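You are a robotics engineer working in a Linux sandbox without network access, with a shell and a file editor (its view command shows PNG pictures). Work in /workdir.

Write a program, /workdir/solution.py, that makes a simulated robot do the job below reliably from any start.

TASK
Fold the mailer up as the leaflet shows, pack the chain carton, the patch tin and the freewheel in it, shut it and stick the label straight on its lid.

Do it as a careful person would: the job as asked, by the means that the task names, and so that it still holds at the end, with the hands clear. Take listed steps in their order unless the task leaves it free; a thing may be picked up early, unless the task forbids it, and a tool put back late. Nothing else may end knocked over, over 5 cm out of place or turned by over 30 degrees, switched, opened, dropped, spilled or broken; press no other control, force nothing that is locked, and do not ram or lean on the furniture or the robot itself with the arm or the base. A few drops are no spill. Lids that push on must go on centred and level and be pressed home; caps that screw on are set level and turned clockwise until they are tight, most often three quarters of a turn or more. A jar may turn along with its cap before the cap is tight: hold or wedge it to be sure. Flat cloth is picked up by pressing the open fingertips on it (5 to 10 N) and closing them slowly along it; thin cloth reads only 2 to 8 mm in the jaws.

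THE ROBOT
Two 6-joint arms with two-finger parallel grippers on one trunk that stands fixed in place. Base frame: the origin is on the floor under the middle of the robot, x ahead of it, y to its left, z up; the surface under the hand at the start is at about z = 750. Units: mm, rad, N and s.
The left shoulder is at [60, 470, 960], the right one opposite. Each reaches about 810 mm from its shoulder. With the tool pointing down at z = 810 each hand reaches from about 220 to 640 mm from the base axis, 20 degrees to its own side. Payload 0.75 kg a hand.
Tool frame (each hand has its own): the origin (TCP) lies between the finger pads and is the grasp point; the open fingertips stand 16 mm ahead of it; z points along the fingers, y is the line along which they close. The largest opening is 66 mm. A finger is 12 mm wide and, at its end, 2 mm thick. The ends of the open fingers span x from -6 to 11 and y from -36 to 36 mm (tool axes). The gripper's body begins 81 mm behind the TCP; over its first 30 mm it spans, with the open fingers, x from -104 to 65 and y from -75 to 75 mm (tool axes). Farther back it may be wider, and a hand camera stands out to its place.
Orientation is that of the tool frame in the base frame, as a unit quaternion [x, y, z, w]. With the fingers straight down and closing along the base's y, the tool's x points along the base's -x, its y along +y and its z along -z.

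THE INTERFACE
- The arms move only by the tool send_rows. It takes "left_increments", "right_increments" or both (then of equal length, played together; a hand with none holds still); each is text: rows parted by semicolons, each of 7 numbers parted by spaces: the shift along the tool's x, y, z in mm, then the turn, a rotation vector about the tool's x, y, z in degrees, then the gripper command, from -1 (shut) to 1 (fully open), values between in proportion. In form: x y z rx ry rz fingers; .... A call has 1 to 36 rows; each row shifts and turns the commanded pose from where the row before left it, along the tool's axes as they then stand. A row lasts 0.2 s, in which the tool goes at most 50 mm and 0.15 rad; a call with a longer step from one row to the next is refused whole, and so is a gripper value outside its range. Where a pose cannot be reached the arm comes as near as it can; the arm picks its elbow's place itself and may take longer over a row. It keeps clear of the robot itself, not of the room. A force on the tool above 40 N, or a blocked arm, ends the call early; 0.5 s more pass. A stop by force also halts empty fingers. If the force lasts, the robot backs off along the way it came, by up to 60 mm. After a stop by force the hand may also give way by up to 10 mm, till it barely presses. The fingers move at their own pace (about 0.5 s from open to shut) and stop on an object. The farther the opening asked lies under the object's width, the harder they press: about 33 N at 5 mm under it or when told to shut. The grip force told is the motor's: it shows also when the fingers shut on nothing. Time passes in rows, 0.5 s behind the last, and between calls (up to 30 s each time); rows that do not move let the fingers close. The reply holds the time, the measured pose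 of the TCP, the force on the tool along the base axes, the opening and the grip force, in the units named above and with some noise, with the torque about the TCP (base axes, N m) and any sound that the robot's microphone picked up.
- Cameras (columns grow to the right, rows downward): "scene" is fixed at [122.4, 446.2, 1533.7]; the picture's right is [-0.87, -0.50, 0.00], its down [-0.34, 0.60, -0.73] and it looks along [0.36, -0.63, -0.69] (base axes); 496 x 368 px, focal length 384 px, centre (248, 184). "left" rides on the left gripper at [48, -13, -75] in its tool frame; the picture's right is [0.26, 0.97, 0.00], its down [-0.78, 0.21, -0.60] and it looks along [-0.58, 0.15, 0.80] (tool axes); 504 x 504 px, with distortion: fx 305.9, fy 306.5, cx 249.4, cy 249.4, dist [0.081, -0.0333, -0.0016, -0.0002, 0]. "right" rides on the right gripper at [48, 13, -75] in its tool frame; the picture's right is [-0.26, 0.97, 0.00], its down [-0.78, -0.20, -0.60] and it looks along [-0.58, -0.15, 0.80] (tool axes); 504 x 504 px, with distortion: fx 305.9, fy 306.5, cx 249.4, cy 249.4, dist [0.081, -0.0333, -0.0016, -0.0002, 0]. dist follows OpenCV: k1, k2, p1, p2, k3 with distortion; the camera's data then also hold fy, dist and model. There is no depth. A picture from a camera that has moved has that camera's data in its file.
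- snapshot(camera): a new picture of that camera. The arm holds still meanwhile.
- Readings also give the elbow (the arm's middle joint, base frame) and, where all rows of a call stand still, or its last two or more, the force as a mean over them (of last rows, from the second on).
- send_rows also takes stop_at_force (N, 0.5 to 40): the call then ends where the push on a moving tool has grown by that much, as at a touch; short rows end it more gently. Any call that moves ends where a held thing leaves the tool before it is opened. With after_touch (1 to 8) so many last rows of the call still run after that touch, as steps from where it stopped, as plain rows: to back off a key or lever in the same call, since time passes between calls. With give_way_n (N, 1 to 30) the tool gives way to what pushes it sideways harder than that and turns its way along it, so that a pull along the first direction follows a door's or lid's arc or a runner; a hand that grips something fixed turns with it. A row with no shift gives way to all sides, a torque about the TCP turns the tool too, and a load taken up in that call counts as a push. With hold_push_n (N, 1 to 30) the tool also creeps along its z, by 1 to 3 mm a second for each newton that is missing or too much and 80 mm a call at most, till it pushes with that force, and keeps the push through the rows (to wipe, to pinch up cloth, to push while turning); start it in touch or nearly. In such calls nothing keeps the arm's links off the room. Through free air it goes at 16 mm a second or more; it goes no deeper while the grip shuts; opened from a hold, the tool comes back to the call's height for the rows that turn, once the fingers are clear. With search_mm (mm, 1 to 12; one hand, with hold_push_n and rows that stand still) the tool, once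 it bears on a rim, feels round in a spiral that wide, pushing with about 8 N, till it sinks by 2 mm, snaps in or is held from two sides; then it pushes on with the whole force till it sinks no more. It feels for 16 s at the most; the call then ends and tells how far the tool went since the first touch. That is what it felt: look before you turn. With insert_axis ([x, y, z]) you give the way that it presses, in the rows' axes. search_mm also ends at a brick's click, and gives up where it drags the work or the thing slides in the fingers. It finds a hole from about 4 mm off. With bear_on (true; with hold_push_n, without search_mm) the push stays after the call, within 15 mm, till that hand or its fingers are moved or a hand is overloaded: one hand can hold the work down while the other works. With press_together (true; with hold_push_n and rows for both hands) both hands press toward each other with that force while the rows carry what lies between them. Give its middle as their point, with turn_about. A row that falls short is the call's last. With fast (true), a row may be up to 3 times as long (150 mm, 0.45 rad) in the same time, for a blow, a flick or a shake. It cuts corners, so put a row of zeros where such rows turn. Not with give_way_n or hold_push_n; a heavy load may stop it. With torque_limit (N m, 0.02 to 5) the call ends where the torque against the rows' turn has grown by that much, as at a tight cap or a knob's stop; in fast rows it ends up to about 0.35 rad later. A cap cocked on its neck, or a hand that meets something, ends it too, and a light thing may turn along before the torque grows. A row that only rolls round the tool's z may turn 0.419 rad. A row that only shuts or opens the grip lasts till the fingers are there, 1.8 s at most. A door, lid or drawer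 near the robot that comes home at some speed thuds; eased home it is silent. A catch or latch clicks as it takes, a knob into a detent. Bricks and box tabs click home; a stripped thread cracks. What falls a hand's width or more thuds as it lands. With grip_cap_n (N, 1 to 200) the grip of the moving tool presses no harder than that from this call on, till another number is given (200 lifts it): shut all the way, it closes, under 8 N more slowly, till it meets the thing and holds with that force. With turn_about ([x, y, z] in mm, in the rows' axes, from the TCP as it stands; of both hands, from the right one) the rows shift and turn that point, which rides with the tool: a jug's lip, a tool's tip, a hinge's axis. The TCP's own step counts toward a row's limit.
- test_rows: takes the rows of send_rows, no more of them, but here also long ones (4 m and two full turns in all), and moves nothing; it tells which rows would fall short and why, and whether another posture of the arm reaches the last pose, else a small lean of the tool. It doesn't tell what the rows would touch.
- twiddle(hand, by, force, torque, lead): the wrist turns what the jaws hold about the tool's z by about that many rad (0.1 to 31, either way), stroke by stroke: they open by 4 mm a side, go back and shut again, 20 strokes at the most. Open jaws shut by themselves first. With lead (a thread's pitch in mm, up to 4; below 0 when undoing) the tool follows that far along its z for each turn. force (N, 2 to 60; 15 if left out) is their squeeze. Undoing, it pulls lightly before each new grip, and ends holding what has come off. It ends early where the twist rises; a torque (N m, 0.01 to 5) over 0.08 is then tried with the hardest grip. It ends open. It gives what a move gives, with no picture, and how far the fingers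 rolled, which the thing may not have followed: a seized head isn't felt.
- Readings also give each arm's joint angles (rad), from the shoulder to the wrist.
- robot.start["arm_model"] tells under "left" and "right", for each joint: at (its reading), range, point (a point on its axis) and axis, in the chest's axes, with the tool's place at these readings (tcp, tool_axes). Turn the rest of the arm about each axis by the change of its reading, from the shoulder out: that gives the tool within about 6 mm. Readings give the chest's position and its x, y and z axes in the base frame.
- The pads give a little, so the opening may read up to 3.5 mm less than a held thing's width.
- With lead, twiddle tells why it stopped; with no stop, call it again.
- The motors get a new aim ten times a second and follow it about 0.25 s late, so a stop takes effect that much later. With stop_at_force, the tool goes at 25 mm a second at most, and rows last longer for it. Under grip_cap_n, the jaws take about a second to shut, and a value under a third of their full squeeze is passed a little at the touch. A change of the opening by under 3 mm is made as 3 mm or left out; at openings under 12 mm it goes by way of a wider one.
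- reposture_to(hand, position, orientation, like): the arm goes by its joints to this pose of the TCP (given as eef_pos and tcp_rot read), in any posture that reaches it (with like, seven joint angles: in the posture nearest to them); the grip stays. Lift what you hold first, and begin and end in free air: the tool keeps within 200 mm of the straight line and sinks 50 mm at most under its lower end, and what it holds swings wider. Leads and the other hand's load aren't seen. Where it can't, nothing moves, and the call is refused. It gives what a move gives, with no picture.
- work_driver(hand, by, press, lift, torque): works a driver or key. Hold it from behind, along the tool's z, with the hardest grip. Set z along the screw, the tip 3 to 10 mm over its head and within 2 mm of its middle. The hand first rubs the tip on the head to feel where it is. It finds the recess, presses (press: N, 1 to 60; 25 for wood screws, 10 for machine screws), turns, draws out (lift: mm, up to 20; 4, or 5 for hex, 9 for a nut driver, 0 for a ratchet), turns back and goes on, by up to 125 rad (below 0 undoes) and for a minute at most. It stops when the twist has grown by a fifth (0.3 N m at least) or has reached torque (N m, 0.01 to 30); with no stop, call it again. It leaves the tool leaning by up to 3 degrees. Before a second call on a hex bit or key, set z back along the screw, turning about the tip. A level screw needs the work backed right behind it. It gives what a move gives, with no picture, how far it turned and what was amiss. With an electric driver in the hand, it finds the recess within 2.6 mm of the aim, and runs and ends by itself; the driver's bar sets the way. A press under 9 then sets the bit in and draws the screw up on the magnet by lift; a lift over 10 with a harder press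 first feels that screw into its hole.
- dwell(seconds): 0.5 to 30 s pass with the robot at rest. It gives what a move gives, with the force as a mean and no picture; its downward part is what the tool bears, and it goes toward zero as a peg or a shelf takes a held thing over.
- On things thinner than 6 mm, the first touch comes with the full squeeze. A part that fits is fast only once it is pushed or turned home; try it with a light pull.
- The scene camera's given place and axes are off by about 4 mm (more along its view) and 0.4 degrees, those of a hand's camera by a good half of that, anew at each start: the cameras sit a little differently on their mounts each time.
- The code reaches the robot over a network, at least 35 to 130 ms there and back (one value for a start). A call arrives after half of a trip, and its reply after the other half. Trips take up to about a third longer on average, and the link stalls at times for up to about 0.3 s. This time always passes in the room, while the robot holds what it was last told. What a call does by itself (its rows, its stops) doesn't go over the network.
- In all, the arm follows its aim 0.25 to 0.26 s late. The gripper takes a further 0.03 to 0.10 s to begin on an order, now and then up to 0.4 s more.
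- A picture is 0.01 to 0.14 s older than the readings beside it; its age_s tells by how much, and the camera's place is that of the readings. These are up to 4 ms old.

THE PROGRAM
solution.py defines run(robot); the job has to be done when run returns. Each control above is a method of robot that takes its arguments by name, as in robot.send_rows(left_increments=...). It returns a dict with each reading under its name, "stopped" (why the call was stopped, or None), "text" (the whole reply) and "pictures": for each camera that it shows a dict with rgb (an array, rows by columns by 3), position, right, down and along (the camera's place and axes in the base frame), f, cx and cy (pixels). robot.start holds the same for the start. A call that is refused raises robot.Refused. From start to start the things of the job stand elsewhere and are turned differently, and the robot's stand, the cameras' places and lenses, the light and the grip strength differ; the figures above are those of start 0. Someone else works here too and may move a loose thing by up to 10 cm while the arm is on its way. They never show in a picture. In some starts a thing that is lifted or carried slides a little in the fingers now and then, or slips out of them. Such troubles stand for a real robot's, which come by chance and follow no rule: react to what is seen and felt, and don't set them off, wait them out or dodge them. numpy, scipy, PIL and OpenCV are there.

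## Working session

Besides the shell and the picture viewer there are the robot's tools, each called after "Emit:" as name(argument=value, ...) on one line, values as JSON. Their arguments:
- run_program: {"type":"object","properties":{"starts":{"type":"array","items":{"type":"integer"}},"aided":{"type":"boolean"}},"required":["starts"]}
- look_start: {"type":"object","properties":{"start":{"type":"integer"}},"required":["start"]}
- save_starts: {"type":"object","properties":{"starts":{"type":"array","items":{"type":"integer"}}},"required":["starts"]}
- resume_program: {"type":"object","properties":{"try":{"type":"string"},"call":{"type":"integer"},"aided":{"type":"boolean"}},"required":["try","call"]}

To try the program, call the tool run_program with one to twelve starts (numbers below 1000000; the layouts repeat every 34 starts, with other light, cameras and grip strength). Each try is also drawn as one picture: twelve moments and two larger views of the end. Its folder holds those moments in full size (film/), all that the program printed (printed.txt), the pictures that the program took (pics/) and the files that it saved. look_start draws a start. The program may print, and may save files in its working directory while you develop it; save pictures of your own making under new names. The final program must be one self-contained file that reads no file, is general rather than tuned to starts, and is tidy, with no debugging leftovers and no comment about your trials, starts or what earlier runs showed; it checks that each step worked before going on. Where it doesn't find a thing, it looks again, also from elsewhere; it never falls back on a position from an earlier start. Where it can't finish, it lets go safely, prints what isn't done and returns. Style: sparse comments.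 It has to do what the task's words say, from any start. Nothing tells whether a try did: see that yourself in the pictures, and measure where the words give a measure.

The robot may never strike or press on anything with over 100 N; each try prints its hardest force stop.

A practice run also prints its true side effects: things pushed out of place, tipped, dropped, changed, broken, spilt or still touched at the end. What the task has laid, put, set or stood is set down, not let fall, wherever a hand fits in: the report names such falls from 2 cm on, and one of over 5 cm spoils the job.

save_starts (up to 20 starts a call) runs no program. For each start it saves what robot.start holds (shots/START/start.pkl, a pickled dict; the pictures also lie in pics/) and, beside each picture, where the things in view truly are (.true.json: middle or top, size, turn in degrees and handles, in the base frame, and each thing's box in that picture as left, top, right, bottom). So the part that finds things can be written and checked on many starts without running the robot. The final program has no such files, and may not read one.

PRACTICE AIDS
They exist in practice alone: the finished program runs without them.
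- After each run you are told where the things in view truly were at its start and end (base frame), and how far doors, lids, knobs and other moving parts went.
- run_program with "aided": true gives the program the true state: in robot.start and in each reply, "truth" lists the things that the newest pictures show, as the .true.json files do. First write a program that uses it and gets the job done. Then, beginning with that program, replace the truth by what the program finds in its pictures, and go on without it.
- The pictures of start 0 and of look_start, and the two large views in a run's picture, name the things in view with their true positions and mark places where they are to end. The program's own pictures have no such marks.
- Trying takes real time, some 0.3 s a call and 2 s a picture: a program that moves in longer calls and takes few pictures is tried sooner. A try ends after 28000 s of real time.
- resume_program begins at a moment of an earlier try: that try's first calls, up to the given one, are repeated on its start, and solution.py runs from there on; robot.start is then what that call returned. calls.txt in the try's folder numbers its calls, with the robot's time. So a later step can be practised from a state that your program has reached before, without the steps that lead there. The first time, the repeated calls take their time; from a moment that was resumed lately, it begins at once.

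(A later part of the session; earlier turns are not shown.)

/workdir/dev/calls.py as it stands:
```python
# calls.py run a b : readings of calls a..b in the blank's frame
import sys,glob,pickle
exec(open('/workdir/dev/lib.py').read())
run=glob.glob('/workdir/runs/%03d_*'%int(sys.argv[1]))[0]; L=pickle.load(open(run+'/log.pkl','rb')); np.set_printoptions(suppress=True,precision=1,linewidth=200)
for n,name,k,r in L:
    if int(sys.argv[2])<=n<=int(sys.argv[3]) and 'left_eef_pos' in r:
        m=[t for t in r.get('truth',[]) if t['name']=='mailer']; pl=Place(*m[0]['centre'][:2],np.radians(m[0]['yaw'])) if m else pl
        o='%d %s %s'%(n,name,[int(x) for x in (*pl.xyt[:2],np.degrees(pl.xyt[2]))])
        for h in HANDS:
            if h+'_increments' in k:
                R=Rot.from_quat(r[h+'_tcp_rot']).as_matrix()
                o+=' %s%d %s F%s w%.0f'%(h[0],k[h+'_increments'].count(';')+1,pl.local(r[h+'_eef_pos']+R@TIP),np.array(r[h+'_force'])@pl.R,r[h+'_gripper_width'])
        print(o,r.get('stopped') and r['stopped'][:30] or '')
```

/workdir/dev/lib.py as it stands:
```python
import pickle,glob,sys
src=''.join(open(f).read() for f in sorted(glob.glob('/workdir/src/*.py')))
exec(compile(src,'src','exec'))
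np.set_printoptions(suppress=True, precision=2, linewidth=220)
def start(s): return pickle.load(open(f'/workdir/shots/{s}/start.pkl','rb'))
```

```bash
cd /workdir && cat src/d_box.py src/f_fold.py dev/e34.py dev/dbg.py
```

```text
def mailer_panels():
    """name: (parent, point on the crease, direction away from the crease, outline in the flat blank)"""
    def both(half):
        return half + [(-u, v) for u, v in half[::-1]]

    panels = {
        'base': (None, (0, 0), (0, 1), both([(93.3, -56.5), (93.3, 56.5)])),
        'front': ('base', (0, -56.5), (0, -1), both([(4, -109.6), (9, -114), (10.5, -119.3), (90.3, -119.3), (90.3, -56.5)])),
        'back': ('base', (0, 56.5), (0, 1), both([(90.3, 56.5), (90.3, 119.4)])),
        'lid': ('back', (0, 119.4), (0, 1), both([(82.3, 119.4), (82.3, 229.1)])),
        'flap': ('lid', (0, 229.1), (0, 1), both([(77.5, 229.1), (77.5, 255), (76.5, 273), (70.5, 281.5), (60, 287.3)]))}
    ear = [(90, 60), (139.5, 60), (142.5, 63), (142.5, 102), (118.5, 116), (90, 118)]
    sides = {
        'front ear': ('front', 90, [(u, -v) for u, v in ear]),
        'back ear': ('back', 90, ear),
        'outer': ('base', 93.3, [(93.3, -58), (156.3, -58), (156.3, 58), (93.3, 58)]),
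        'top': ('outer', 156.3, [(156.3, -54), (163.1, -53.5), (163.1, 53.5), (156.3, 54)]),
        'inner': ('top', 163.1, [(163.1, -53.5), (224.3, -50.5), (224.3, 50.5), (163.1, 53.5)]),
        'wing': ('lid', 82, [(82, 121.5), (93, 123.5), (104, 129), (115, 139), (136.3, 169.5), (136.3, 204.3), (82, 223)])}
    for h, s in SIDE.items():
        for name, (parent, crease, outline) in sides.items():
            parent = h + ' ' + parent if parent in sides else parent
            panels[h + ' ' + name] = parent, (crease * s, 0), (s, 0), [(u * s, v) for u, v in outline]
    return {name: (parent, vec(*at, CARD / 2), vec(*away, 0), np.array(outline, float))
            for name, (parent, at, away, outline) in panels.items()}


PANELS = mailer_panels()


def panel_frames(place, folds):
    """For each panel (t, R), so that t + R @ p is where the point p of the flat blank lies. Folds are in degrees."""
    frames = {None: (place.origin, place.R)}
    for name, (parent, at, away, _) in PANELS.items():
        t, R = frames[parent]
        Q = R @ rot(np.cross(away, EZ), folds.get(name, 0))
        frames[name] = t + R @ at - Q @ at, Q
    return frames


HAND = {-1: 'left', 1: 'right'}
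FRONT, BACK = -1, 1
END = {FRONT: 'front', BACK: 'back'}


class Folder(Bot):
    """Strokes on the mailer. Side s is 1 for the right and -1 for the left; u counts outwards on that side."""

    def __init__(self, robot):
        super().__init__(robot)
        self.box, self.folds = None, dict.fromkeys(PANELS, 0.0)

    def at(self, s, u, v, z):
        return self.box((s * u, v, z))

    def towards(self, s, u, v, z):
        return self.box.R @ vec(s * u, v, z)

    def tool(self, s, out, back, roll):
        """Fingers down and closing along u, rolled about the vertical, the wrist leaning outwards and backwards."""
        return self.box.R @ expm(np.radians(vec(-back, s * out, 0))) @ rot(EZ, s * roll) @ frame(-EZ, -EX)

    def finger(self, s, u, v, z, R, opening, which=1):
        """The hand's pose that puts the tip of its outer (1) or inner (-1) finger at a point."""
        across = R[:, 1] * np.sign(R[:, 1] @ self.towards(s, which, 0, 0))
        return self.at(s, u, v, z) - across * opening / 2, R, opening

    def do(self, s, way, speed=5, rest=0, cap=None):
        self.move(speed, rest=rest, options=cap and {'grip_cap_n': cap}, **{HAND[s]: way})

    def reach(self, s, pose, height):
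        self.hop(height, **{HAND[s]: pose})

    def stand_by(self, s, height=150):
        self.reach(s, (self.at(s, 250, -40, height), self.tool(s, 10, 0, 0), 66), height)

    def hold(self, s, u, v, height=25, lean=(41, 10, -139)):
        """Press the card to the table with the shut fingers."""
        p = self.at(s, u, v, 5)
        self.reach(s, (p + 12 * EZ, self.tool(s, *lean), 0), height)
        self.do(s, [(p,), (None, None, None, -17 * EZ)], 8)

    def pry(self, s, u, v, radius, lift, roll, lean):
        """Lift an edge off the table: the outer finger closes on it with a light, steady push and rises."""
        def pose(z, out=0):
            R = self.tool(s, 8.5 + lean * max(z, 0) / lift, 0, roll)
            return self.finger(s, u + out - radius + np.sqrt(radius ** 2 - z ** 2), v, z + level, R, 58)[:2]

        arm, inwards, level = self.arms[HAND[s]], self.towards(s, -1, 0, 0), 0
        self.do(s, [(*pose(8, 8), 58, 0 * EZ), pose(-1, 8), (None, None, None, -4 * EZ)], 6)
        level = max(arm.pose[0][2] - arm.aim[0][2] - 3, 0)
        self.do(s, [(*pose(-1), 0, 4 * inwards - 3 * EZ)], 3, rest=4, cap=4)
        self.note('closed')
        self.do(s, [(None, None, None, 4 * inwards)] + [pose(z) for z in (0, 1, 2, 3, 4, 5.5, 7, 9, *range(11, lift + 1, 3))], 5)
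        self.note('pried')

    def stand_up(self, s, u, v, radius, lift, roll, grip):
        """Stand a flat panel upright by its outer edge and pinch it."""
        def beside(z):
            return self.finger(s, u + 8, v, z, self.tool(s, 8.5, 0, roll), 58)

        self.reach(s, beside(12), 80)
        self.pry(s, u, v, radius, lift, roll, 0)
        for attempt in range(3):
            self.do(s, [(*beside(lift - 3), 0 * EZ)], 8)
            self.pry(s, u, v, radius, lift, roll, 9)
            self.do(s, [(*self.finger(s, u - .58 * radius, v, lift, self.tool(s, 16, 0, roll), 40)[:2], None, 0 * EZ), grip], 4, rest=4)
            self.note('stood')
            if self.arms[HAND[s]].width < 25:
                self.do(s, [(None, None, 9), (None,), (None, None, 0)], rest=4, cap=200)
                if self.arms[HAND[s]].width > 1.2:
                    return
            self.do(s, [(self.at(s, u - 25, v, 75), None, 58), beside(70)], 15)
        raise Failed('the card does not come up')

    def stand_ear(self, s, end, lean):
        self.stand_up(s, 142.5, end * 84, 52, 23, 165, self.on_ear(s, end, 0, 90, self.tool(s, 0, lean, 180)))

    def fold_back_ear(self, s):
        self.hold(-s, 0, 82, 100, (30, 13, -115))
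        self.stand_ear(s, BACK, 0)
        self.hold(-s, 47, 20, 25, (32, -1, -119))
        tips = (93, 32, 2), (80, 30, 5), (66, 22, 8), (57, 14, 8), (54, 8, 8)
        way = [self.finger(s, u, 84, z, self.tool(s, out, 0, 180), 36) for u, z, out in tips]
        self.do(s, way + [(None, None, None, -6 * EZ)], 7)
        self.wait(6)
        self.note('pressed')
        self.do(s, [(*way[3], 0 * EZ), way[2], way[1], self.finger(s, 110, 84, 45, self.tool(s, 0, 0, 180), 66)], 15)
        self.folds[HAND[s] + ' back ear'] = 102

    def on_ear(self, s, end, wall, ear, R, r=26, l=41):
        """The hand's place for a pinch r from the wall's crease and l from the ear's."""
        n = l * sind(ear)
        p = self.at(s, 90 + l * cosd(ear), end * (56.5 + r * cosd(wall) - n * sind(wall)), 1.3 + r * sind(wall) + n * cosd(wall))
        return p + 5 * R[:, 2], R

    def raise_front(self, s):
        """Swing the front wall up by its pinched ear; past halfway a downward push on the ear holds it."""
        way = []
        for wall in range(10, 91, 10):
            R = self.tool(s, 0, np.interp(wall, (0, 45, 60, 90), (-20, 25, 25, 0)), 180)
            up, inwards = np.interp(wall, (10, 25, 40, 60, 90), (2, 1, -2, -8, -10)), np.interp(wall, (10, 40, 60, 90), (1, 4, 3, 0))
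            way.append((*self.on_ear(s, FRONT, wall, 90, R), 0, self.towards(s, 0, inwards, up)))
        self.do(s, way, 5)
        self.folds['front'] = 80
        self.note('raise')

    def on_back_ear(self, s, wall, ear, lean):
        """A pinch on a back ear that turns with the wall; the lean is reckoned from the wall's normal."""
        R = rot(self.towards(s, 0, s, 0), 90 - ear) @ self.tool(s, 0, lean, 180)
        p, crease = self.on_ear(s, BACK, 0, ear, R, 39, 37)[0], self.at(s, 0, 56.5, 1.3)
        Q = rot(self.box.R[:, 0], wall)
        return crease + Q @ (p - crease), Q @ R

    def raise_back(self, s):
        """Turn the back wall up by an ear. The wrist has room for some 45 degrees at a time, so it takes a new grip."""
        wall = 0
        for ear, lean, top in ((76, 14, 46), (76, 36, 68), (80, 52, 84), (88, 60, 92)):
            p, R = self.on_back_ear(s, wall, ear, lean)
            inwards = self.towards(s, -1, 0, 0) * 37 * sind(self.folds[HAND[s] + ' back ear'] - ear) / 2
            if not wall:
                self.reach(s, (p + inwards - 25 * R[:, 2], R, 44), 80)
            self.do(s, [(p + inwards, R, 44, 0 * EZ), (p, None, 0)], 8, rest=4)
            self.note('pinched')
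            self.do(s, [(*self.on_back_ear(s, w, ear, lean), 0, -3 * EZ) for w in np.linspace(wall, top, 7)[1:]], 5, rest=1)
            self.note('turned')
            if top < 90:
                self.wait(5)
                self.do(s, [(*self.on_back_ear(s, top - 12, ear, lean), 0, 0 * EZ), (None, None, 44)], 8, rest=2)
                wall = self.folds['back'] = .56 * top - 3
                self.folds[HAND[s] + ' back ear'] = 92
                self.note('free')
        self.do(s, [(None, None, None, -14 * EZ)], rest=1)
        self.folds['back'] = 90

    def unfold_front_ear(self, s):
        way = [(*self.on_ear(s, FRONT, 90, ear, self.tool(s, 0, 0, ear + 90)), 0, -9 * max(sind(ear), 0) * EZ)
               for ear in range(75, -46, -15)]
        self.do(s, way, 8)
        self.wait(2)
        self.do(s, [(None, None, 50)], rest=2)
        self.folds.update({'front': 48, HAND[s] + ' front ear': -5})

    def overfold_front(self, s, top, seconds):
        def tip(wall):
            if wall < 90:
                return self.at(s, -9, -56.5 - 63 * cosd(wall) - np.interp(wall, (55, 90), (16, 3)), 63 * sind(wall) - 26)
            return self.at(s, -9, -56.5 - 43 * cosd(wall) - 3 * sind(wall), 1.3 + 43 * sind(wall) - 3 * cosd(wall))

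        start = self.folds['front']
        self.reach(s, (tip(start) + self.towards(s, 0, -14, 0), self.tool(s, 31, 12, -89), 0), 100)
        self.do(s, [(tip(a), None, None, self.towards(s, 0, sind(a), cosd(a)) * a / 30) for a in np.linspace(start, top, 9)], 6)
        self.wait(seconds)
        self.note('over')
        self.do(s, [(tip(a), None, None, 0 * EZ) for a in np.linspace(top, 70, 6)[1:]], 10)
        self.folds['front'] = 88

    def fold_front_ear(self, s, top=163, seconds=10):
        name, wall = HAND[s] + ' front ear', self.folds['front']
        start = self.folds[name]
        poses = [self.on_ear(s, FRONT, w, ear, self.tool(s, 0, 0, ear - 90), 38, 38)
                 for w, ear in zip(np.r_[wall, [89] * 11], np.linspace(start, top, 12))]
        self.reach(s, (*poses[0], 36), 90)
        self.do(s, [(None, None, 0)], rest=3)
        self.do(s, poses[1:], 8)
        self.wait(seconds)
        self.note('ear over')
        self.do(s, poses[-2:6:-1] + [(None, None, 36)], 12, rest=1)
        self.folds[name] = 92

    def lift_side(self, s, roll):
        """Raise a side by its edge. The arc is a little tight, so that the crease below the wall's top gives first."""
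        arm = self.arms[HAND[s]]
        self.reach(s, self.finger(s, 232, 0, 12, self.tool(s, 8.5, 0, roll), 58), 80)
        self.pry(s, 224.3, 0, 100, 23, roll, 0)
        opening = arm.width
        p, R = arm.aim
        u0 = s * self.box.local(p)[0] + opening / 2 - 220.6
        arc = (15, 127.5, 11, 0), (22, 125, 14, 0), (31, 123, 17, 0), (45, 120, 18, 0), (60, 114, 18, -6), (75, 105, 12, -12), (97, 100, 4, -12)
        way = [self.finger(s, 93.3 + r * cosd(a) + u0 * cosd(a), 0, 1.3 + r * sind(a), self.tool(s, out, back, roll), opening)
               for a, r, out, back in arc]
        self.do(s, [(None, None, opening, 0 * EZ)], rest=2, cap=200)
        for pose in way:
            self.do(s, [pose], 5)
            self.note('side')
        self.wait(4)
        self.do(s, [way[-2], (self.at(s, 150, 0, 140), None, 66)], 12)
        self.folds.update({HAND[s] + ' outer': 46, HAND[s] + ' top': 15, HAND[s] + ' inner': 5})

    def roll_side(self, s):
        """Curl a raised side over the ears with the inner finger, then squeeze it flat. The hand rises as the tabs ride up."""
        tips = [(190, 100, 8, 56), (120, 98, 8, 56), (100, 86, 10, 56), (88, 81, 10, 56), (79, 76, 10, 56), (73, 68, 10, 56),
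                (68, 56, 10, 56), (63, 42, 6, 54), (62, 28, 3, 50), (66, 18, 0, 40)]
        way = [self.finger(s, u, -4, z, self.tool(s, out, -12, 180), w, -1) for u, z, out, w in tips]
        self.reach(s, way[0], 150)
        self.do(s, way[1:], 6)
        self.note('roll')
        self.do(s, [(self.at(s, u, -4, z), None, w) for u, z, w in ((85, 18, 30), (86, 20, 24), (88, 22, 18), (89, 24, 13), (90, 25, 6))], 1.2, rest=3)
        self.note('squeezed')

    def click_tabs(self, s):
        """Pinch the rolled wall at its foot and push down till both tabs have clicked."""
        clicks = 0
        for attempt in range(4):
            self.do(s, [(None, None, 22, 0 * EZ), (None,), (self.at(s, 90, -4, 11), self.tool(s, 0, -12, 180)), (None, None, 0)], rest=5)
            self.note('low')
            for push in (15, 30, 42):
                clicks += self.reply['text'].count('click')
                if clicks > 1:
                    self.do(s, [(None, None, None, -10 * EZ)])
                    return
                self.do(s, [(None, None, None, -push * EZ)], rest=3)
                self.note('push')
            clicks += self.reply['text'].count('click')
        raise Failed('the tabs do not click')

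    def wait(self, seconds):
        self.update(self.robot.dwell(seconds=seconds))

    def note(self, tag):
        pass
QUIET=()
@guarded
def run(b,robot,V):
    b.hold(1,45,4,150,(15,-15,177)); b.sense(); b.raise_back(-1)
    b.do(1,[(None,None,None,0*EZ),(b.at(1,52,0,50),),(b.at(1,100,-10,135),)],15); b.stand_by(1,150); b.sense('back')
    if not DRY and b.folds['back']<80: return
    if DRY: b.folds.update({'right outer':0,'right top':0,'right inner':0})
    b.roll_side(1); b.click_tabs(1); b.sense()


import pickle, base64, copy, re
CHECK=True
np.set_printoptions(suppress=True, precision=1, linewidth=220)
RESUME=None
DRY=False; QUIET=()
class Log:
    def __init__(s, robot):
        s.r=robot; s.start=robot.start; s.Refused=robot.Refused; s.T={}; s.n=0; s.states={}; s.b=None; s.V={}; s.log=[]
        if RESUME: s.n=RESUME['n']; s.start=RESUME['start']; s.T=RESUME['T']
        s.see(robot.start); s.log.append((s.n,'start',{},robot.start))
    def see(s,r):
        for t in r.get('truth',[]): s.T[t['name']]=t
        s.fresh={t['name'] for t in r.get('truth',[])}
    def __getattr__(s, n):
        def f(**k):
            if n=='send_rows' and CHECK:
                t=s.r.test_rows(**{a:v for a,v in k.items() if a.endswith('increments')})['text']; s.n+=1
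                if 'every row' not in t: print('!!',s.n+1,re.sub(r'(row \d+), [\d, ]*',r'\1.. ',t)[:170])
            r=getattr(s.r,n)(**k); s.n+=1; s.log.append((s.n,n,k,r)); s.see(r); s.keep(); return r
        return f
    def keep(s):
        if s.b: s.states[s.n]=copy.deepcopy(dict(arms={h:vars(a) for h,a in s.b.arms.items()},V=s.V,T=s.T,mem={k:(v.xyt if isinstance(v,Place) else v) for k,v in vars(s.b).items() if k not in ('robot','reply','arms','views')}))
    def save(s):
        st=dict(s.start); st['pictures']={c:{k:v for k,v in p.items() if k!='rgb'} for c,p in st['pictures'].items()}
        pickle.dump(s.log,open('log.pkl','wb')); pickle.dump((st,s.states),open('states.pkl','wb'))
    def place(s):
        m=s.T['mailer']; return Place(m['centre'][0],m['centre'][1],np.radians(m['yaw']))
    def angles(s):
        ab=lambda n:''.join(w[0] for w in n.split()[1:]).upper()
        m=s.T['mailer']
        return '[%d %d %d y%d t%d] '%(*m['centre'],m['yaw'],m['tilt'])+' '.join('%s%d'%(ab(n),round(t['now'])) for n,t in sorted(s.T.items()) if 'now' in t and abs(t['now'])>1.5 and n in s.fresh)
def side(b,s='right'):
    T=b.robot.T; a=[T['mailer %s %s'%(s,x)]['now'] for x in ('outer wall','wall top','inner wall')]; c=np.cumsum(a)
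    print('  ',a,'tab u%.1f z%.1f'%(93.3+cosd(c)@[63,6.8,64.3],1.3+sind(c)@[63,6.8,64.3]),'w',b.arms[b.last].width,'g',b.reply[b.last+'_grasp_force'],' '.join(l[:70] for l in b.reply['text'].split('\n') if not l.startswith(('left','right','chest','clock'))))
def say(b,place,tag='',hands=HANDS):
    o='%d %s'%(b.robot.n,tag)
    for h in hands:
        a=b.arms[h]; o+=' %s %s e%s F%s w%.0f'%(h[0],place.local(a.pose[0]),(a.pose[0]-a.aim[0])@place.R,np.round(a.force@place.R).astype(int),a.width)
    print(o,b.robot.angles() if 'mailer' in b.robot.T else '',' '.join(l[:70] for l in b.reply['text'].split('\n') if not l.startswith(('left','right','chest','clock'))))
def guarded(f):
    def run(robot):
        raw=robot.start; robot=Log(robot); b=robot.b=Dev(robot)
        if RESUME:
            for h,a in b.arms.items(): vars(a).update({k:v for k,v in RESUME['arms'][h].items() if k!='eye'})
            robot.V=RESUME['V']; vars(b).update(RESUME.get('mem',{})); b.box=b.box is not None and Place(*b.box) or None
            if 'left_eef_pos' in raw: b.update(raw)
        try: f(b,robot,robot.V)
        except Failed as e: print('FAILED',e)
        finally: robot.save()
    return run
PARK=(.35,0.,1.7,0,1.45,.35)
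VIEWS=[(0.55,0.63,1.69,1.15,1.1,-0.43),(1.42,0.43,1.68,-0.86,1.61,-0.43),(1.43,0.33,1.72,-0.66,0.69,2.82),(0.81,0.79,0.95,0.11,1.36,2.78),(0.15,0.33,2.05,1.28,0.89,2.06)]
HOME=Place(355,0,-np.pi/2)
def quickcal(b,place):
    shots=[]
    for h in HANDS:
        arm=b.arms[h]; arm.opening=66
        for q in VIEWS:
            b.swing(**{h:[q]})
            m=measure_blank(b.look(h),place,75,12)
            if m: shots.append(m[0])
            else: print('no fit')
        b.swing(**{h:[PARK]})
    pl,res=calibrate(shots,place)
    print('cal',len(shots),pl.xyt[:2],np.degrees(pl.xyt[2]),'true',place.xyt[:2],np.degrees(place.xyt[2]),np.abs(res).max(1))
    b.robot.V['pl']=pl.xyt; b.robot.keep(); print('calibrated at call',b.robot.n)
    return pl
def lean(h,p,tilt,roll=0):
    out=unit((p-vec(60,-470*SIDE[h],0))*[1,1,0]); z=np.sin(np.radians(tilt))*out-np.cos(np.radians(tilt))*EZ
    return frame(z,np.cross(EZ,out))@rot(EZ,roll*SIDE[h])
def truedrag(b,HOME=HOME):
    robot=b.robot
    b.swing(left=[PARK],right=[PARK])
    for i in range(3):
        pl=robot.place(); d=np.degrees(HOME.xyt[2]-pl.xyt[2])
        if abs(d)<2.5 and np.linalg.norm(pl.origin-HOME.origin)<8: break
        at={'left':vec(-120,85,4),'right':vec(115,85,4)}
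        b.go(**{h:[(pl(at[h])+50*EZ,lean(h,pl(at[h]),22-8*SIDE[h]),0,0*EZ)] for h in HANDS})
        b.move(**{h:[(pl(at[h]),),(None,None,None,-7*EZ)] for h in HANDS},speed=10)
        b.move(**{h:[(HOME(at[h]),lean(h,HOME(at[h]),22-8*SIDE[h]))] for h in HANDS},speed=10,turn=3,rest=1); say(b,HOME,'drag',[])
        b.go(**{h:[(None,None,None,0*EZ),(HOME(at[h])+40*EZ,)] for h in HANDS},speed=20)
    b.swing(left=[PARK],right=[PARK])

def arc(h0,axis,r0,a):
    return h0+rot(axis,a)@r0
def wait(b,pl,s=3):
    b.update(b.robot.dwell(seconds=s)); say(b,pl,'wait',[])
def here(b):
    t=b.robot.place().xyt; return Place(*(t+b.robot.V.get('d',0)))
def ang(robot,n): return robot.T['mailer '+n]['now']
def sd(x): return np.sin(np.radians(x))
def cd(x): return np.cos(np.radians(x))
def pry(b,h,edge,inw,r,cap=4,top=42):
    pl=here(b); e=pl(edge); n=pl.R@vec(*inw); R=frame(.15*n-EZ,n*SIDE[h]); off=29*R[:,1]*SIDE[h]-4*n
    b.go(**{h:[(None,None,58),(e+off+45*EZ,R),(e+off+10*EZ,)]})
    b.move(**{h:[(e+off-1*EZ,),(None,None,None,-4*EZ)]},speed=4)
    b.move(**{h:[(None,None,0,-2*EZ+3*n)]},rest=5,options=dict(grip_cap_n=cap))
    way=[(e+off,None,None,1.5*cap*n)]+[(e+off+r*sd(a)*EZ+r*(1-cd(a))*n,) for a in np.linspace(7,top,6)]
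    try: b.move(**{h:way},speed=2.5)
    except Failed as x: print(x)
    say(b,pl,'pried',[h])
    b.move(**{h:[(None,None,66,0*EZ),(e+off-8*n+50*EZ,)]},speed=10,options=dict(grip_cap_n=200)); say(b,pl,'off',[])

def tool(pl,du,dv,roll): return pl.R@expm(np.radians(vec(-dv,du,0)))@rot(EZ,roll)@frame(-EZ,-EX)
def hold(b,h,p,R,w=0,f=17,height=40):
    b.hop(height,**{h:(p+12*EZ,R,w)}); b.move(**{h:[(p,),(None,None,None,-f*EZ)]},speed=8)

NAMES={n:('mailer '+{'front':'front wall','back':'back wall','lid':'lid','flap':'tuck flap'}.get(n,n.replace('outer','outer wall').replace('inner','inner wall').replace('top','wall top').replace('wing','lid wing'))) for n in PANELS if n!='base'}
class Dev(Folder):
    def note(s,tag,hands=None):
        s.robot.keep()
        if not DRY and (tag not in QUIET):
            say(s,s.box,tag,[h for h in HANDS if h==s.last] if hands is None else hands)
            if tag in ('squeezed','low','push'): side(s,s.last)
    def do(s,side,*a,**k):
        s.last=HAND[side]; Folder.do(s,side,*a,**k)
    def sense(s,tag=''):
        if DRY:
            s.box=DRY if isinstance(DRY,Place) else s.box or here(s); return
        s.look('scene'); s.box=here(s)
        for n,t in NAMES.items():
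            if t in s.robot.fresh: s.folds[n]=s.robot.T[t]['now']
        s.note('== '+tag,[])
```

Emit:
resume_program(try="067_start19", call=277, aided=true)

```text
start 19: the program ran to its end; ended at 564 s after 43 calls; force stops 1, the hardest at 40 N; side effects: spares box left front ear is still touched; spares box left back ear is still touched; spares box right inner is still touched; picture: runs/068_start19/film.png
truly, at the start (base frame, mm): mailer middle [372.0, -137.0, 751.0], turned -95.0 degrees; chain carton middle [560.0, 206.0, 759.0], turned 68.0 degrees; mailer inside top [376.0, -137.0, 753.0], turned -95.0 degrees; patch tin middle [429.0, 210.0, 758.0], turned 79.0 degrees; freewheel middle [348.0, 291.0, 758.0], turned 173.0 degrees; mailer left inner wall middle [390.0, 56.0, 751.0], turned to 0.0 degrees (shut 90.0, open 0.0); mailer left wall top middle [387.0, 22.0, 751.0], turned to 0.0 degrees (shut 90.0, open 0.0); mailer left outer wall middle [383.0, -13.0, 751.0], turned to -0.0 degrees (shut 90.0, open 0.0); mailer left front ear middle [296.0, -14.0, 751.0], turned to -0.0 degrees (shut 90.0, open 0.0); mailer front wall middle [284.0, -129.0, 751.0], turned to 0.0 degrees (shut 90.0, open 0.0); mailer right front ear middle [275.0, -243.0, 751.0], turned to -0.0 degrees (shut 90.0, open 0.0); mailer left back ear middle [469.0, -31.0, 751.0], turned to 0.0 degrees (shut 90.0, open 0.0); mailer right outer wall middle [360.0, -261.0, 751.0], turned to -0.0 degrees (shut 90.0, open 0.0); mailer back wall middle [460.0, -145.0, 751.0], turned to -0.0 degrees (shut 90.0, open 0.0); mailer right wall top middle [357.0, -296.0, 751.0], turned to 0.0 degrees (shut 90.0, open 0.0); mailer right back ear middle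 [447.0, -260.0, 751.0], turned to 0.0 degrees (shut 90.0, open 0.0)
truly, at the end (base frame, mm): mailer middle [382.0, 17.0, 751.0], turned -90.0 degrees; chain carton middle [560.0, 206.0, 759.0], turned 68.0 degrees; mailer inside top [386.0, 17.0, 753.0], turned -90.0 degrees; patch tin middle [452.0, 271.0, 758.0], turned 64.0 degrees; freewheel middle [348.0, 291.0, 758.0], turned 173.0 degrees; mailer right wall top middle [381.0, -107.0, 807.0], turned to 81.8 degrees (shut 90.0, open 0.0); mailer right inner wall middle [381.0, -74.0, 814.0], turned to 32.3 degrees (shut 90.0, open 0.0); mailer left front ear middle [350.0, 104.0, 782.0], turned to 97.9 degrees (shut 90.0, open 0.0); mailer left back ear middle [413.0, 104.0, 781.0], turned to 96.8 degrees (shut 90.0, open 0.0); mailer right outer wall middle [381.0, -93.0, 778.0], turned to 57.6 degrees (shut 90.0, open 0.0); mailer left outer wall middle [383.0, 142.0, 752.0], turned to 0.3 degrees (shut 90.0, open 0.0); mailer right front ear middle [349.0, -68.0, 782.0], turned to 99.7 degrees (shut 90.0, open 0.0); mailer right lid wing middle [433.0, -88.0, 870.0], turned to -0.4 degrees (shut 90.0, open 0.0); mailer left wall top middle [383.0, 177.0, 752.0], turned to 0.1 degrees (shut 90.0, open 0.0); mailer left lid wing middle [434.0, 122.0, 870.0], turned to 0.7 degrees (shut 90.0, open 0.0); mailer front wall middle [325.0, 18.0, 783.0], turned to 88.7 degrees (shut 90.0, open 0.0)
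truly, parts that move: mailer left inner wall turns from 90 (shut) to 0 (open) degrees: 0 at the start, 0 to 0 on the way, 0 at the end; mailer left wall top turns from 90 (shut) to 0 (open) degrees: 0 at the start, 0 to 0.1 on the way, 0.1 at the end; mailer left outer wall turns from 90 (shut) to 0 (open) degrees: -0 at the start, -0 to 0.8 on the way, 0.3 at the end; mailer left front ear turns from 90 (shut) to 0 (open) degrees: -0 at the start, -0 to 97.9 on the way, 97.9 at the end; mailer front wall turns from 90 (shut) to 0 (open) degrees: 0 at the start, 0 to 89.7 on the way, 88.7 at the end; mailer right front ear turns from 90 (shut) to 0 (open) degrees: -0 at the start, -0 to 99.8 on the way, 99.7 at the end; mailer left back ear turns from 90 (shut) to 0 (open) degrees: 0 at the start, 0 to 101.9 on the way, 96.8 at the end; mailer right outer wall turns from 90 (shut) to 0 (open) degrees: -0 at the start, -0 to 90.5 on the way, 57.6 at the end
282 ==  [371 -3 751 y-89 t0] FW90 LBE102 LFE90 RFE92 ROW48 
286 pinched l [-97.4  96.3  32.6] e[0.4 2.  0.1] F[8 9 0] w2 [371 -3 751 y-89 t0] FW90 LBE76 RFE92 ROW48 
288 turned l [-98.   63.3  52.4] e[-0.2  3.   2.2] F[ 8  8 -2] w2 [371 -3 751 y-88 t0] BW43 FW90 LBE76 LFE90 RFE92 ROW48 
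291 free l [-96.1  73.3  49.3] e[1.7 2.9 1.1] F[-2 -2  2] w44 [370 -3 751 y-88 t0] BW16 FW90 LBE82 LFE90 RFE92 ROW48 
293 pinched l [-97.9  81.8  51. ] e[0.1 4.4 6.3] F[0 0 0] w2 [371 -4 752 y-89 t0] BW18 FW90 LBE76 LFE90 RFE92 ROW48 
295 turned l [-97.5  44.4  55.7] e[0.5 4.  9. ] F[3 4 5] w2 [371 -4 751 y-89 t0] BW58 FW90 LBE77 LFE90 RFE92 ROW48 
298 free l [-97.8  52.8  50.6] e[0.1 2.7 1.5] F[-5 -6  1] w44 [371 -4 751 y-89 t0] BW23 FW90 LBE82 LFE90 RFE92 ROW48 
300 pinched l [-95.7  68.5  52.1] e[0.2 2.5 3.3] F[-2 -3 -1] w2 [371 -4 752 y-89 t0] BW23 FW90 LBE80 LFE90 RFE92 ROW48 
302 turned l [-95.4  29.3  45.1] e[0.5 2.3 5.4] F[2 2 4] w2 [371 -4 751 y-89 t0] BW69 FW90 LBE81 LFE90 RFE92 ROW48 
305 free l [-95.3  36.4  47. ] e[0.6 0.8 2.1] F[-8 -6  1] w44 [371 -4 751 y-89 t0] BW29 FW90 LBE82 LFE90 RFE92 ROW48 
307 pinched l [-91.   61.   55.7] e[0.2 3.5 5.5] F[-4 -7  0] w2 [371 -4 752 y-89 t0] BW29 FW90 LBE87 LFE90 RFE92 ROW48 
309 turned l [-87.6  20.8  42. ] e[ 3.6 -0.   7.2] F[ 0 -4 13] w2 [371 -4 751 y-89 t0] BW75 FW90 LBE91 LFE90 RFE92 ROW48 
316 == back [372 -4 751 y-89 t0] BW92 FW89 LBE88 LFE88 
FAILED stopped in row 31 (right hand): the force on the tool passed its limit at 40 N (the readings are from after the stop); the commanded pose is now the measured one
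```

```bash
cd /workdir && ls runs | tail -3 && cat runs/068_start19/printed.txt | tail -8 && python3 dev/calls.py 68 308 322
```

```text
066_start19
067_start19
068_start19
298 free l [-97.8  52.8  50.6] e[0.1 2.7 1.5] F[-5 -6  1] w44 [371 -4 751 y-89 t0] BW23 FW90 LBE82 LFE90 RFE92 ROW48 
300 pinched l [-95.7  68.5  52.1] e[0.2 2.5 3.3] F[-2 -3 -1] w2 [371 -4 752 y-89 t0] BW23 FW90 LBE80 LFE90 RFE92 ROW48 
302 turned l [-95.4  29.3  45.1] e[0.5 2.3 5.4] F[2 2 4] w2 [371 -4 751 y-89 t0] BW69 FW90 LBE81 LFE90 RFE92 ROW48 
305 free l [-95.3  36.4  47. ] e[0.6 0.8 2.1] F[-8 -6  1] w44 [371 -4 751 y-89 t0] BW29 FW90 LBE82 LFE90 RFE92 ROW48 
307 pinched l [-91.   61.   55.7] e[0.2 3.5 5.5] F[-4 -7  0] w2 [371 -4 752 y-89 t0] BW29 FW90 LBE87 LFE90 RFE92 ROW48 
309 turned l [-87.6  20.8  42. ] e[ 3.6 -0.   7.2] F[ 0 -4 13] w2 [371 -4 751 y-89 t0] BW75 FW90 LBE91 LFE90 RFE92 ROW48 
316 == back [372 -4 751 y-89 t0] BW92 FW89 LBE88 LFE88 
FAILED stopped in row 31 (right hand): the force on the tool passed its limit at 40 N (the readings are from after the stop); the commanded pose is now the measured one
309 send_rows [371, -4, -89] l13 [-100.2   25.2   39. ] F[-0.3 -3.8 12.7] w2 
311 send_rows [371, -4, -89] l5 [-101.8   16.8   27.6] F[-0.9 -7.2 12.9] w2 
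313 send_rows [371, -4, -89] r16 [102.7  -4.8 127.3] F[-5.8  4.9 -3.2] w0 
315 send_rows [372, -4, -89] r27 [253.5 -38.6 146.2] F[-5.4  7.4 -1.9] w66 
318 send_rows [372, -3, -89] r29 [222.1  -2.3  89.6] F[-1.   0.6  4. ] w56 
320 send_rows [382, 17, -90] r34 [113.    0.9  60.7] F[-0.7  1.   5.6] w55 stopped in row 31 (right hand)
```

View /workdir/runs/068_start19/film.png

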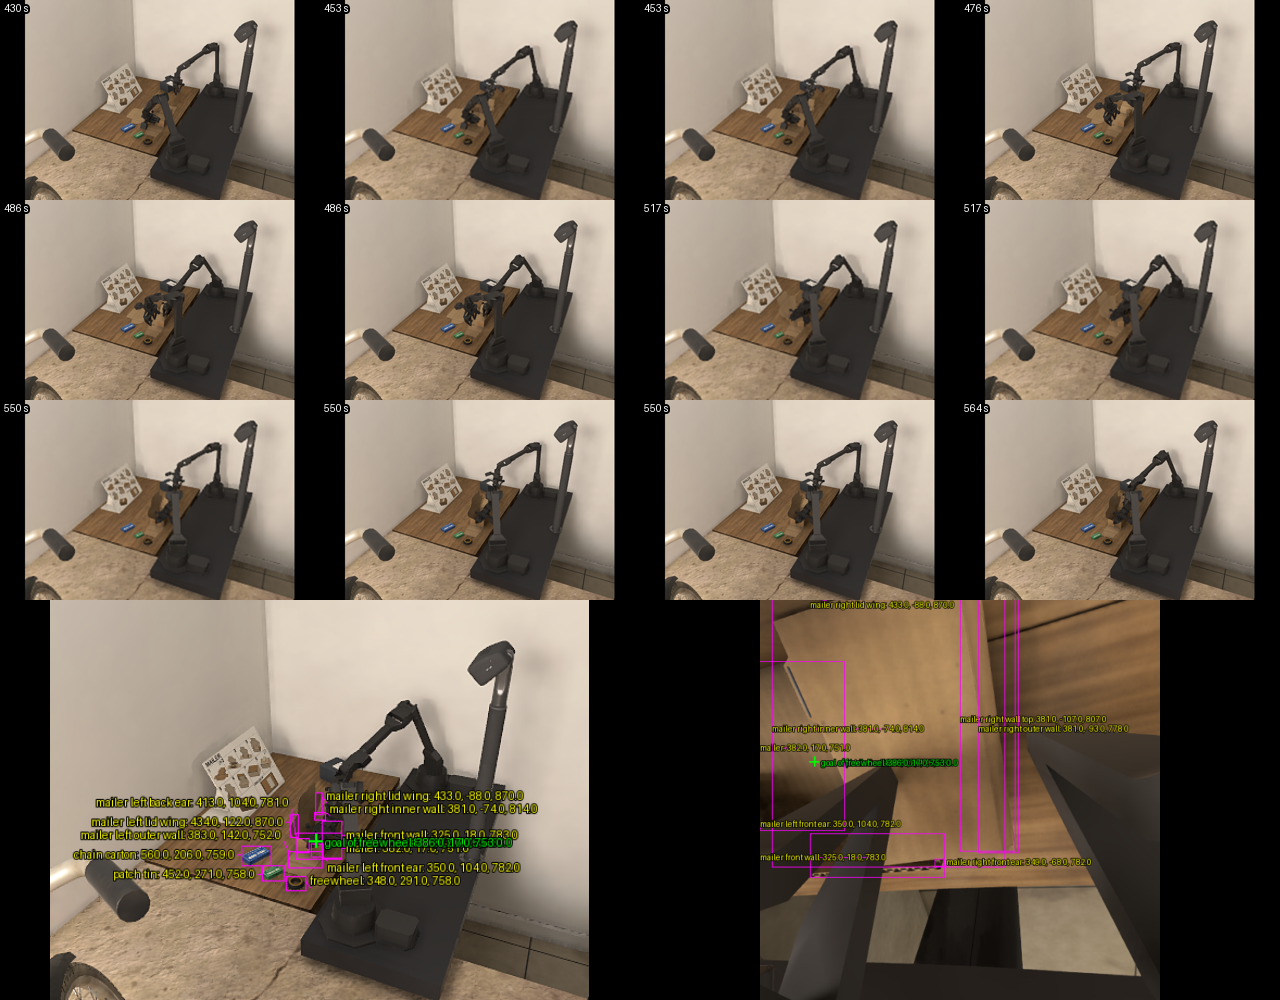

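```bash
cd /workdir && cat dev/hist.py dev/calls.py dev/geo.py dev/dry.py dev/mk.py; ls runs/068_start19 runs/068_start19/film runs/068_start19/pics | head -60; python3 dev/hist.py 68 309 322 right
```

```text
# hist.py run a b side: angles of a side over the calls
import sys,glob,pickle
exec(open('/workdir/dev/lib.py').read())
run=glob.glob('/workdir/runs/%03d_*'%int(sys.argv[1]))[0]; L=pickle.load(open(run+'/log.pkl','rb')); np.set_printoptions(suppress=True,precision=0,linewidth=200)
side=sys.argv[4]; h=sys.argv[5] if len(sys.argv)>5 else side
for n,name,k,r in L:
    if int(sys.argv[2])<=n<=int(sys.argv[3]) and 'left_eef_pos' in r:
        T={t['name']:t for t in r.get('truth',[])}
        if 'mailer' in T: pl=Place(*T['mailer']['centre'][:2],np.radians(T['mailer']['yaw']))
        a=[T.get('mailer %s %s'%(side,x),{}).get('now') for x in ('outer wall','wall top','inner wall')]
        R=Rot.from_quat(r[h+'_tcp_rot']).as_matrix()
        if any(x and abs(x)>1 for x in a): print(n,name[:4],a,pl.local(r[h+'_eef_pos']+R@TIP),'w%.0f'%r[h+'_gripper_width'],np.array(r[h+'_force'])@pl.R)
# calls.py run a b : readings of calls a..b in the blank's frame
import sys,glob,pickle
exec(open('/workdir/dev/lib.py').read())
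run=glob.glob('/workdir/runs/%03d_*'%int(sys.argv[1]))[0]; L=pickle.load(open(run+'/log.pkl','rb')); np.set_printoptions(suppress=True,precision=1,linewidth=200)
for n,name,k,r in L:
    if int(sys.argv[2])<=n<=int(sys.argv[3]) and 'left_eef_pos' in r:
        m=[t for t in r.get('truth',[]) if t['name']=='mailer']; pl=Place(*m[0]['centre'][:2],np.radians(m[0]['yaw'])) if m else pl
        o='%d %s %s'%(n,name,[int(x) for x in (*pl.xyt[:2],np.degrees(pl.xyt[2]))])
        for h in HANDS:
            if h+'_increments' in k:
                R=Rot.from_quat(r[h+'_tcp_rot']).as_matrix()
                o+=' %s%d %s F%s w%.0f'%(h[0],k[h+'_increments'].count(';')+1,pl.local(r[h+'_eef_pos']+R@TIP),np.array(r[h+'_force'])@pl.R,r[h+'_gripper_width'])
        print(o,r.get('stopped') and r['stopped'][:30] or '')
# offline clearance checker and schematic renderer
exec(open('/workdir/dev/lib.py').read())
import mujoco, itertools
from scipy.spatial import ConvexHull
def box(x,y,z): return np.array(list(itertools.product(x,y,z)),float)
def finger(s):
    P=[]
    for d,x0,x1,y0,y1 in ((0,0,9.5,0,2),(16,-6,15,1,7.5),(60,-23,30,5,25),(66,-25,32,6,26),(90,-20,25,8,28)):
        P+=[(x-4.7,s*y,-d) for x in (x0,x1) for y in (y0,y1)]
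    return np.array(P,float)
G={'f+':finger(1),'f-':finger(-1),'rail':box((-25,21),(-76,76),(-90,-117)),'cam':box((42,64),(-16,28),(-88,-112)),
   'd405':box((-120,-70),(-23,23),(-110,-157)),'mount':box((-80,30),(-25,25),(-125,-160)),'body':box((-32,28),(-38,38),(-117,-215)),'wrist':box((-30,25),(-32,32),(-215,-290))}
def hull(P): return P[ConvexHull(P).vertices]
PV={n:hull(np.array([(u,v,z) for u,v in p[3] for z in (0,CARD)])) for n,p in PANELS.items()}
FIX={'slab':box((-200,178),(-700,700),(600,838)),'table':box((100,900),(-700,400),(700,750))}
MESH={**{h[0]+':'+n:(P*[1,-1 if h=='left' and n=='cam' else 1,1]) for h in HANDS for n,P in G.items()},**PV,**FIX}
names=list(MESH)
xml='<mujoco><asset>'+''.join('<mesh name="m%d" vertex="%s"/>'%(i,' '.join('%.5f'%x for x in (MESH[n]/1000).ravel())) for i,n in enumerate(names))+'</asset><worldbody>'+''.join('<body mocap="true"><geom type="mesh" mesh="m%d"/></body>'%i for i in range(len(names)))+'</worldbody></mujoco>'
M=mujoco.MjModel.from_xml_string(xml); Dd=mujoco.MjData(M)
def poses(place,folds,**hands):
    T={n:(np.zeros(3),np.eye(3)) for n in FIX}
    fr=panel_frames(place,folds); T.update({n:fr[n] for n in PANELS})
    for h,(p,R,w) in hands.items():
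        for n in G: T[h[0]+':'+n]=(p+R[:,1]*w/2*{'f+':1,'f-':-1}.get(n,0),R)
    return T
EQ={n:ConvexHull(P).equations for n,P in MESH.items()}
def sat(a,c,T):
    f=lambda a,c:((((MESH[c]@T[c][1].T+T[c][0]-T[a][0])@T[a][1])@EQ[a][:,:3].T).min(0)+EQ[a][:,3]).max()
    return max(f(a,c),f(c,a))
def clear(place,folds,lim=12,**hands):
    T=poses(place,folds,**hands)
    for n,(t,R) in T.items():
        i=names.index(n); Dd.mocap_pos[i]=t/1000; Dd.mocap_quat[i]=Rot.from_matrix(R).as_quat()[[3,0,1,2]]
    mujoco.mj_kinematics(M,Dd); out={}
    for a in T:
        if ':' not in a: continue
        for c in T:
            if ':' in c and c[0]<=a[0]: continue
            d=mujoco.mj_geomDistance(M,Dd,names.index(a),names.index(c),.05,None)*1000
            if abs(d)<1e-3: d=sat(a,c,T)
            if d<(3 if c=='slab' else lim+10*(':' in c)): out[a,c]=d
    return out
def fmt(o): return ' '.join('%s|%s %.0f'%(a,c,d) for (a,c),d in sorted(o.items(),key=lambda x:x[1]))
def draw(place,folds,az=0,el=30,size=420,span=520,centre=(0,20,70),**hands):
    T=poses(place,folds,**hands); a,e=np.radians(az),np.radians(el)
    al=place.R@vec(-np.sin(a)*np.cos(e),np.cos(a)*np.cos(e),-np.sin(e)); ri=place.R@vec(np.cos(a),np.sin(a),0); C=np.column_stack([ri,np.cross(al,ri),al])
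    img=np.full((size,size,3),255,np.uint8); Z=np.full((size,size),1e9); yy,xx=np.mgrid[:size,:size]; ID=np.zeros((size,size),int); k=0
    for n,(t,R) in T.items():
        if n in FIX: continue
        P=((MESH[n]@R.T+t-place(centre))@C)*size/span+[size/2,size/2,0]; H=ConvexHull(P); k+=1
        col=vec(110,170,210) if n in PANELS else vec(220,140,120) if n[0]=='l' else vec(120,190,120)
        for s,q in zip(H.simplices,H.equations):
            if q[2]>-1e-4: continue
            m=np.zeros((size,size),np.uint8); cv2.fillConvexPoly(m,np.round(P[s,:2]*16).astype(np.int32),1,8,4)
            z=np.clip(-(q[0]*xx+q[1]*yy+q[3])/q[2],P[s,2].min(),P[s,2].max()); m=(m>0)&(z<Z); Z[m]=z[m]; ID[m]=k; img[m]=col*(.65+.35*abs(q[:3]@unit((.3,.5,.8))))
    img[(ID!=np.roll(ID,1,0))|(ID!=np.roll(ID,1,1))]=0
    return img
def lean(h,p,tilt,roll=0):
    out=unit((p-vec(60,-470*SIDE[h],0))*[1,1,0]); z=np.sin(np.radians(tilt))*out-np.cos(np.radians(tilt))*EZ
    return frame(z,np.cross(EZ,out))@rot(EZ,roll*SIDE[h])
S0=start(19); ARMS={h:Arm(h,S0) for h in HANDS}
def reach(h,p,R):
    a=ARMS[h]; best=None
    for r in (0,2,-2):
        q,m=a.ik(p,R,vec(1,.4,1.3,0,1.2,r))
        q[5]=(q[5]+np.pi)%(2*np.pi)-np.pi
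        mar=np.minimum(q-a.limits[:,0],a.limits[:,1]-q).min()
        if m<1: return q,mar
    return q,-9
def bad(o,lim=8):
    return fmt({k:d for k,d in o.items() if not (k[0][2]=='f' and ':' not in k[1] and -4<d) and (d<lim+6*(':' in k[1]))})
sd=lambda x:np.sin(np.radians(x)); cd=lambda x:np.cos(np.radians(x))
def tool(pl,du,dv,roll):
    """wrist leaning du towards +u and dv towards +v; roll 0: closing along u, D405 to the back; roll turns anticlockwise seen from above"""
    return pl.R@expm(np.radians(vec(-dv,du,0)))@rot(EZ,roll)@frame(-EZ,-EX)
def margins(states,pl,touch=()):
    out={}; q={}
    for F,hands in states:
        for h,(p,R,w) in hands.items():
            a=ARMS[h]
            if h in q: q[h],m=a.ik(p,R,q[h]); m=-9 if m>1 else 0
            else: q[h],m=reach(h,p,R); m=-9 if m==-9 else 0
            Q=q[h]; lim=np.minimum(Q-a.limits[:,0],a.limits[:,1]-Q); lim[4]=min(lim[4],abs(Q[4])-.2); lim[2]=min(lim[2],Q[2]-.25)
            far=np.linalg.norm(p-220*R[:,2]-a.points[1])
            k=h[0]+':q%d'%lim.argmin(); out[k]=min(out.get(k,99),(lim.min()-.05)*60 if m==0 else -30-max(0,far-560))
        for (a,c),d in clear(pl,F,25,**hands).items():
            if a[2]=='f' and (c=='table' or c in touch or a[0]+':'+c in touch or c=='base'): continue
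            d=d+12 if c=='slab' else d-8 if ':' in c else d
            out[a+'|'+c]=min(out.get(a+'|'+c,99),d)
    return out
def optimise(f,x0,span,places=((345,0),(385,-30)),touch=(),n=150,pref=.03,seed=0):
    rng=np.random.default_rng(seed); x0=np.array(x0,float); span=np.array(span,float)
    def cost(x,show=False):
        o={}
        for xy in places:
            pl=Place(*xy,-np.pi/2)
            for k,d in margins(f(pl,*x),pl,touch).items(): o[k]=min(o.get(k,99),d)
        if show: print(np.round(x).astype(int),' '.join('%s %.0f'%kv for kv in sorted(o.items(),key=lambda kv:kv[1])[:5]))
        return sum(max(0,14-d)**2 for d in o.values())**.5+pref*100*np.sum(((x-x0)/np.maximum(span,1e-9))**2)/len(x)
    best=(cost(x0),x0)
    for i in range(n):
        s=1 if i<n/3 else .35 if i<2*n/3 else .12
        x=np.clip((x0 if i<n/6 else best[1])+s*span*rng.uniform(-1,1,len(x0))*(rng.random(len(x0))<.6),x0-span,x0+span); c=cost(x)
        if c<best[0]: best=c,x
    cost(best[1],True); return best[1]
def folder(pl):
    b=Folder.__new__(Folder); b.box=pl; return b
def FF(**k):
    F={}
    for n,a in k.items():
        F[{'F':'front','B':'back','LID':'lid','FLAP':'flap'}.get(n) or {'L':'left ','R':'right '}[n[0]]+{'F':'front ear','B':'back ear','O':'outer','T':'top','I':'inner','W':'wing'}[n[1]]]=a
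    return F
# kinematic dry run of solution.py: reach, slab, table and hand-hand clearance
import sys,io,contextlib,traceback
g={}; exec(open('/workdir/dev/geo.py').read(),g)
s={'__name__':'sol'}; exec(compile(open('/workdir/solution.py').read(),'/workdir/solution.py','exec'),s); np=s['np']
seen={}
def play(self,paths,options=None):
    where=[f.lineno for f in traceback.extract_stack() if f.filename.endswith('solution.py') and f.name not in ('move','go','swing','hop','do','reach')][-1]
    stack=[f.name for f in traceback.extract_stack()]; where=(where,[f.lineno for f in traceback.extract_stack() if f.name=='run'][-1])
    for i in range(max(map(len,paths.values()))):
        for h,p in paths.items():
            a=self.arms[h]; q,a.opening,a.push=p[min(i,len(p)-1)]; a.goal=a.q=q.copy(); a.width=max(a.opening,2.6)
        o=g['clear'](getattr(self,'box',None) or g['Place'](2000,0,0),self.folds,**{h:(*a.pose,a.opening) for h,a in self.arms.items()})
        for k,d in o.items():
            if (k[1]=='table' or k[1] in g['PANELS']) and ((k[0][2]=='f' and (k[1]=='table' or 'reach' not in stack or k[0][0] not in [h[0] for h in paths] or i<9)) or d>(1 if k[0][2]=='f' else 6)): continue
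            if ':' in k[1] and d>12: continue
            seen.setdefault(where,{})[k]=min(d,seen.get(where,{}).get(k,99))
    return None
s['Bot'].play=play; s['DRY']=s['Place'](float(sys.argv[2]),float(sys.argv[3]),-np.pi/2) if len(sys.argv)>3 else True; s['Log'].save=lambda self:None
S=g['start'](int(sys.argv[1]) if len(sys.argv)>1 else 19)
import json,glob
for f in glob.glob('/workdir/shots/%d/pics/*scene.true.json'%(int(sys.argv[1]) if len(sys.argv)>1 else 19)):
    t=json.load(open(f)); TR=t if isinstance(t,list) else [v for v in t.values() if isinstance(v,list)][0]
if not s['RESUME']: S['truth']=TR
class Fake:
    start=dict(S); Refused=Exception
    def __getattr__(self,n): return lambda **k: dict(S)
if s['RESUME']: Fake.start={'pictures':{}}; s['RESUME']['start']['pictures']=S['pictures']
s['Bot'].update=lambda self,r:None
buf=io.StringIO()
with contextlib.redirect_stdout(buf): s['run'](Fake())
for l in buf.getvalue().split('\n'):
    if 'FAILED' in l or 'DRY' in l: print(l)
L=open('/workdir/solution.py').read().split('\n')
done=set()
for w,o in seen.items():
  key=g['fmt'](dict(sorted(o.items(),key=lambda x:x[1])[:3]))
  if key not in done: done.add(key); print('DRY',L[w[1]-1].strip()[:28],'|',L[w[0]-1].strip()[:34],'->',g['fmt'](dict(sorted(o.items(),key=lambda x:x[1])[:3])))
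import sys,glob,pickle,base64,py_compile,zlib
# mk.py exp.py [run call]
s=''.join(open(f).read() for f in sorted(glob.glob('/workdir/src/*.py')))+open('/workdir/dev/dbg.py').read()
if len(sys.argv)>2:
    run=glob.glob('/workdir/runs/%03d_*'%int(sys.argv[2]))[0]; n=int(sys.argv[3])
    st,states=pickle.load(open(run+'/states.pkl','rb'))
    R=dict(states[n],n=n,start=st)
    s=s.replace('RESUME=None','import zlib\nRESUME=pickle.loads(zlib.decompress(base64.b64decode(%r)))'%base64.b64encode(zlib.compress(pickle.dumps(R))))
    print(run.split('/')[-1],n)
s+=open(sys.argv[1]).read()
open('/workdir/solution.py','w').write(s); py_compile.compile('/workdir/solution.py',doraise=True)
runs/068_start19:
calls.txt
film
film.png
log.pkl
pics
printed.txt
solution.py
states.pkl

runs/068_start19/film:
00_430s.png
01_453s.png
02_453s.png
03_476s.png
04_486s.png
05_486s.png
06_517s.png
07_517s.png
08_550s.png
09_550s.png
10_550s.png
11_564s.png

runs/068_start19/pics:
321_scene.json
321_scene.png
326_scene.json
326_scene.png
362_scene.json
362_scene.png
309 send [48.1, 1.2, None] [48.  7. -0.] w0 [-1.  3. 17.]
311 send [48.1, 1.2, None] [48.  7. -0.] w0 [-1.  2. 18.]
313 send [None, 1.2, 1.2] [103.  -5. 127.] w0 [-6.  5. -3.]
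315 send [None, None, 1.2] [253. -39. 146.] w66 [-5.  7. -2.]
318 send [None, 1.2, 1.2] [222.  -2.  90.] w56 [-1.  1.  4.]
320 send [57.6, 81.8, 32.3] [113.   1.  61.] w55 [-1.  1.  6.]
```

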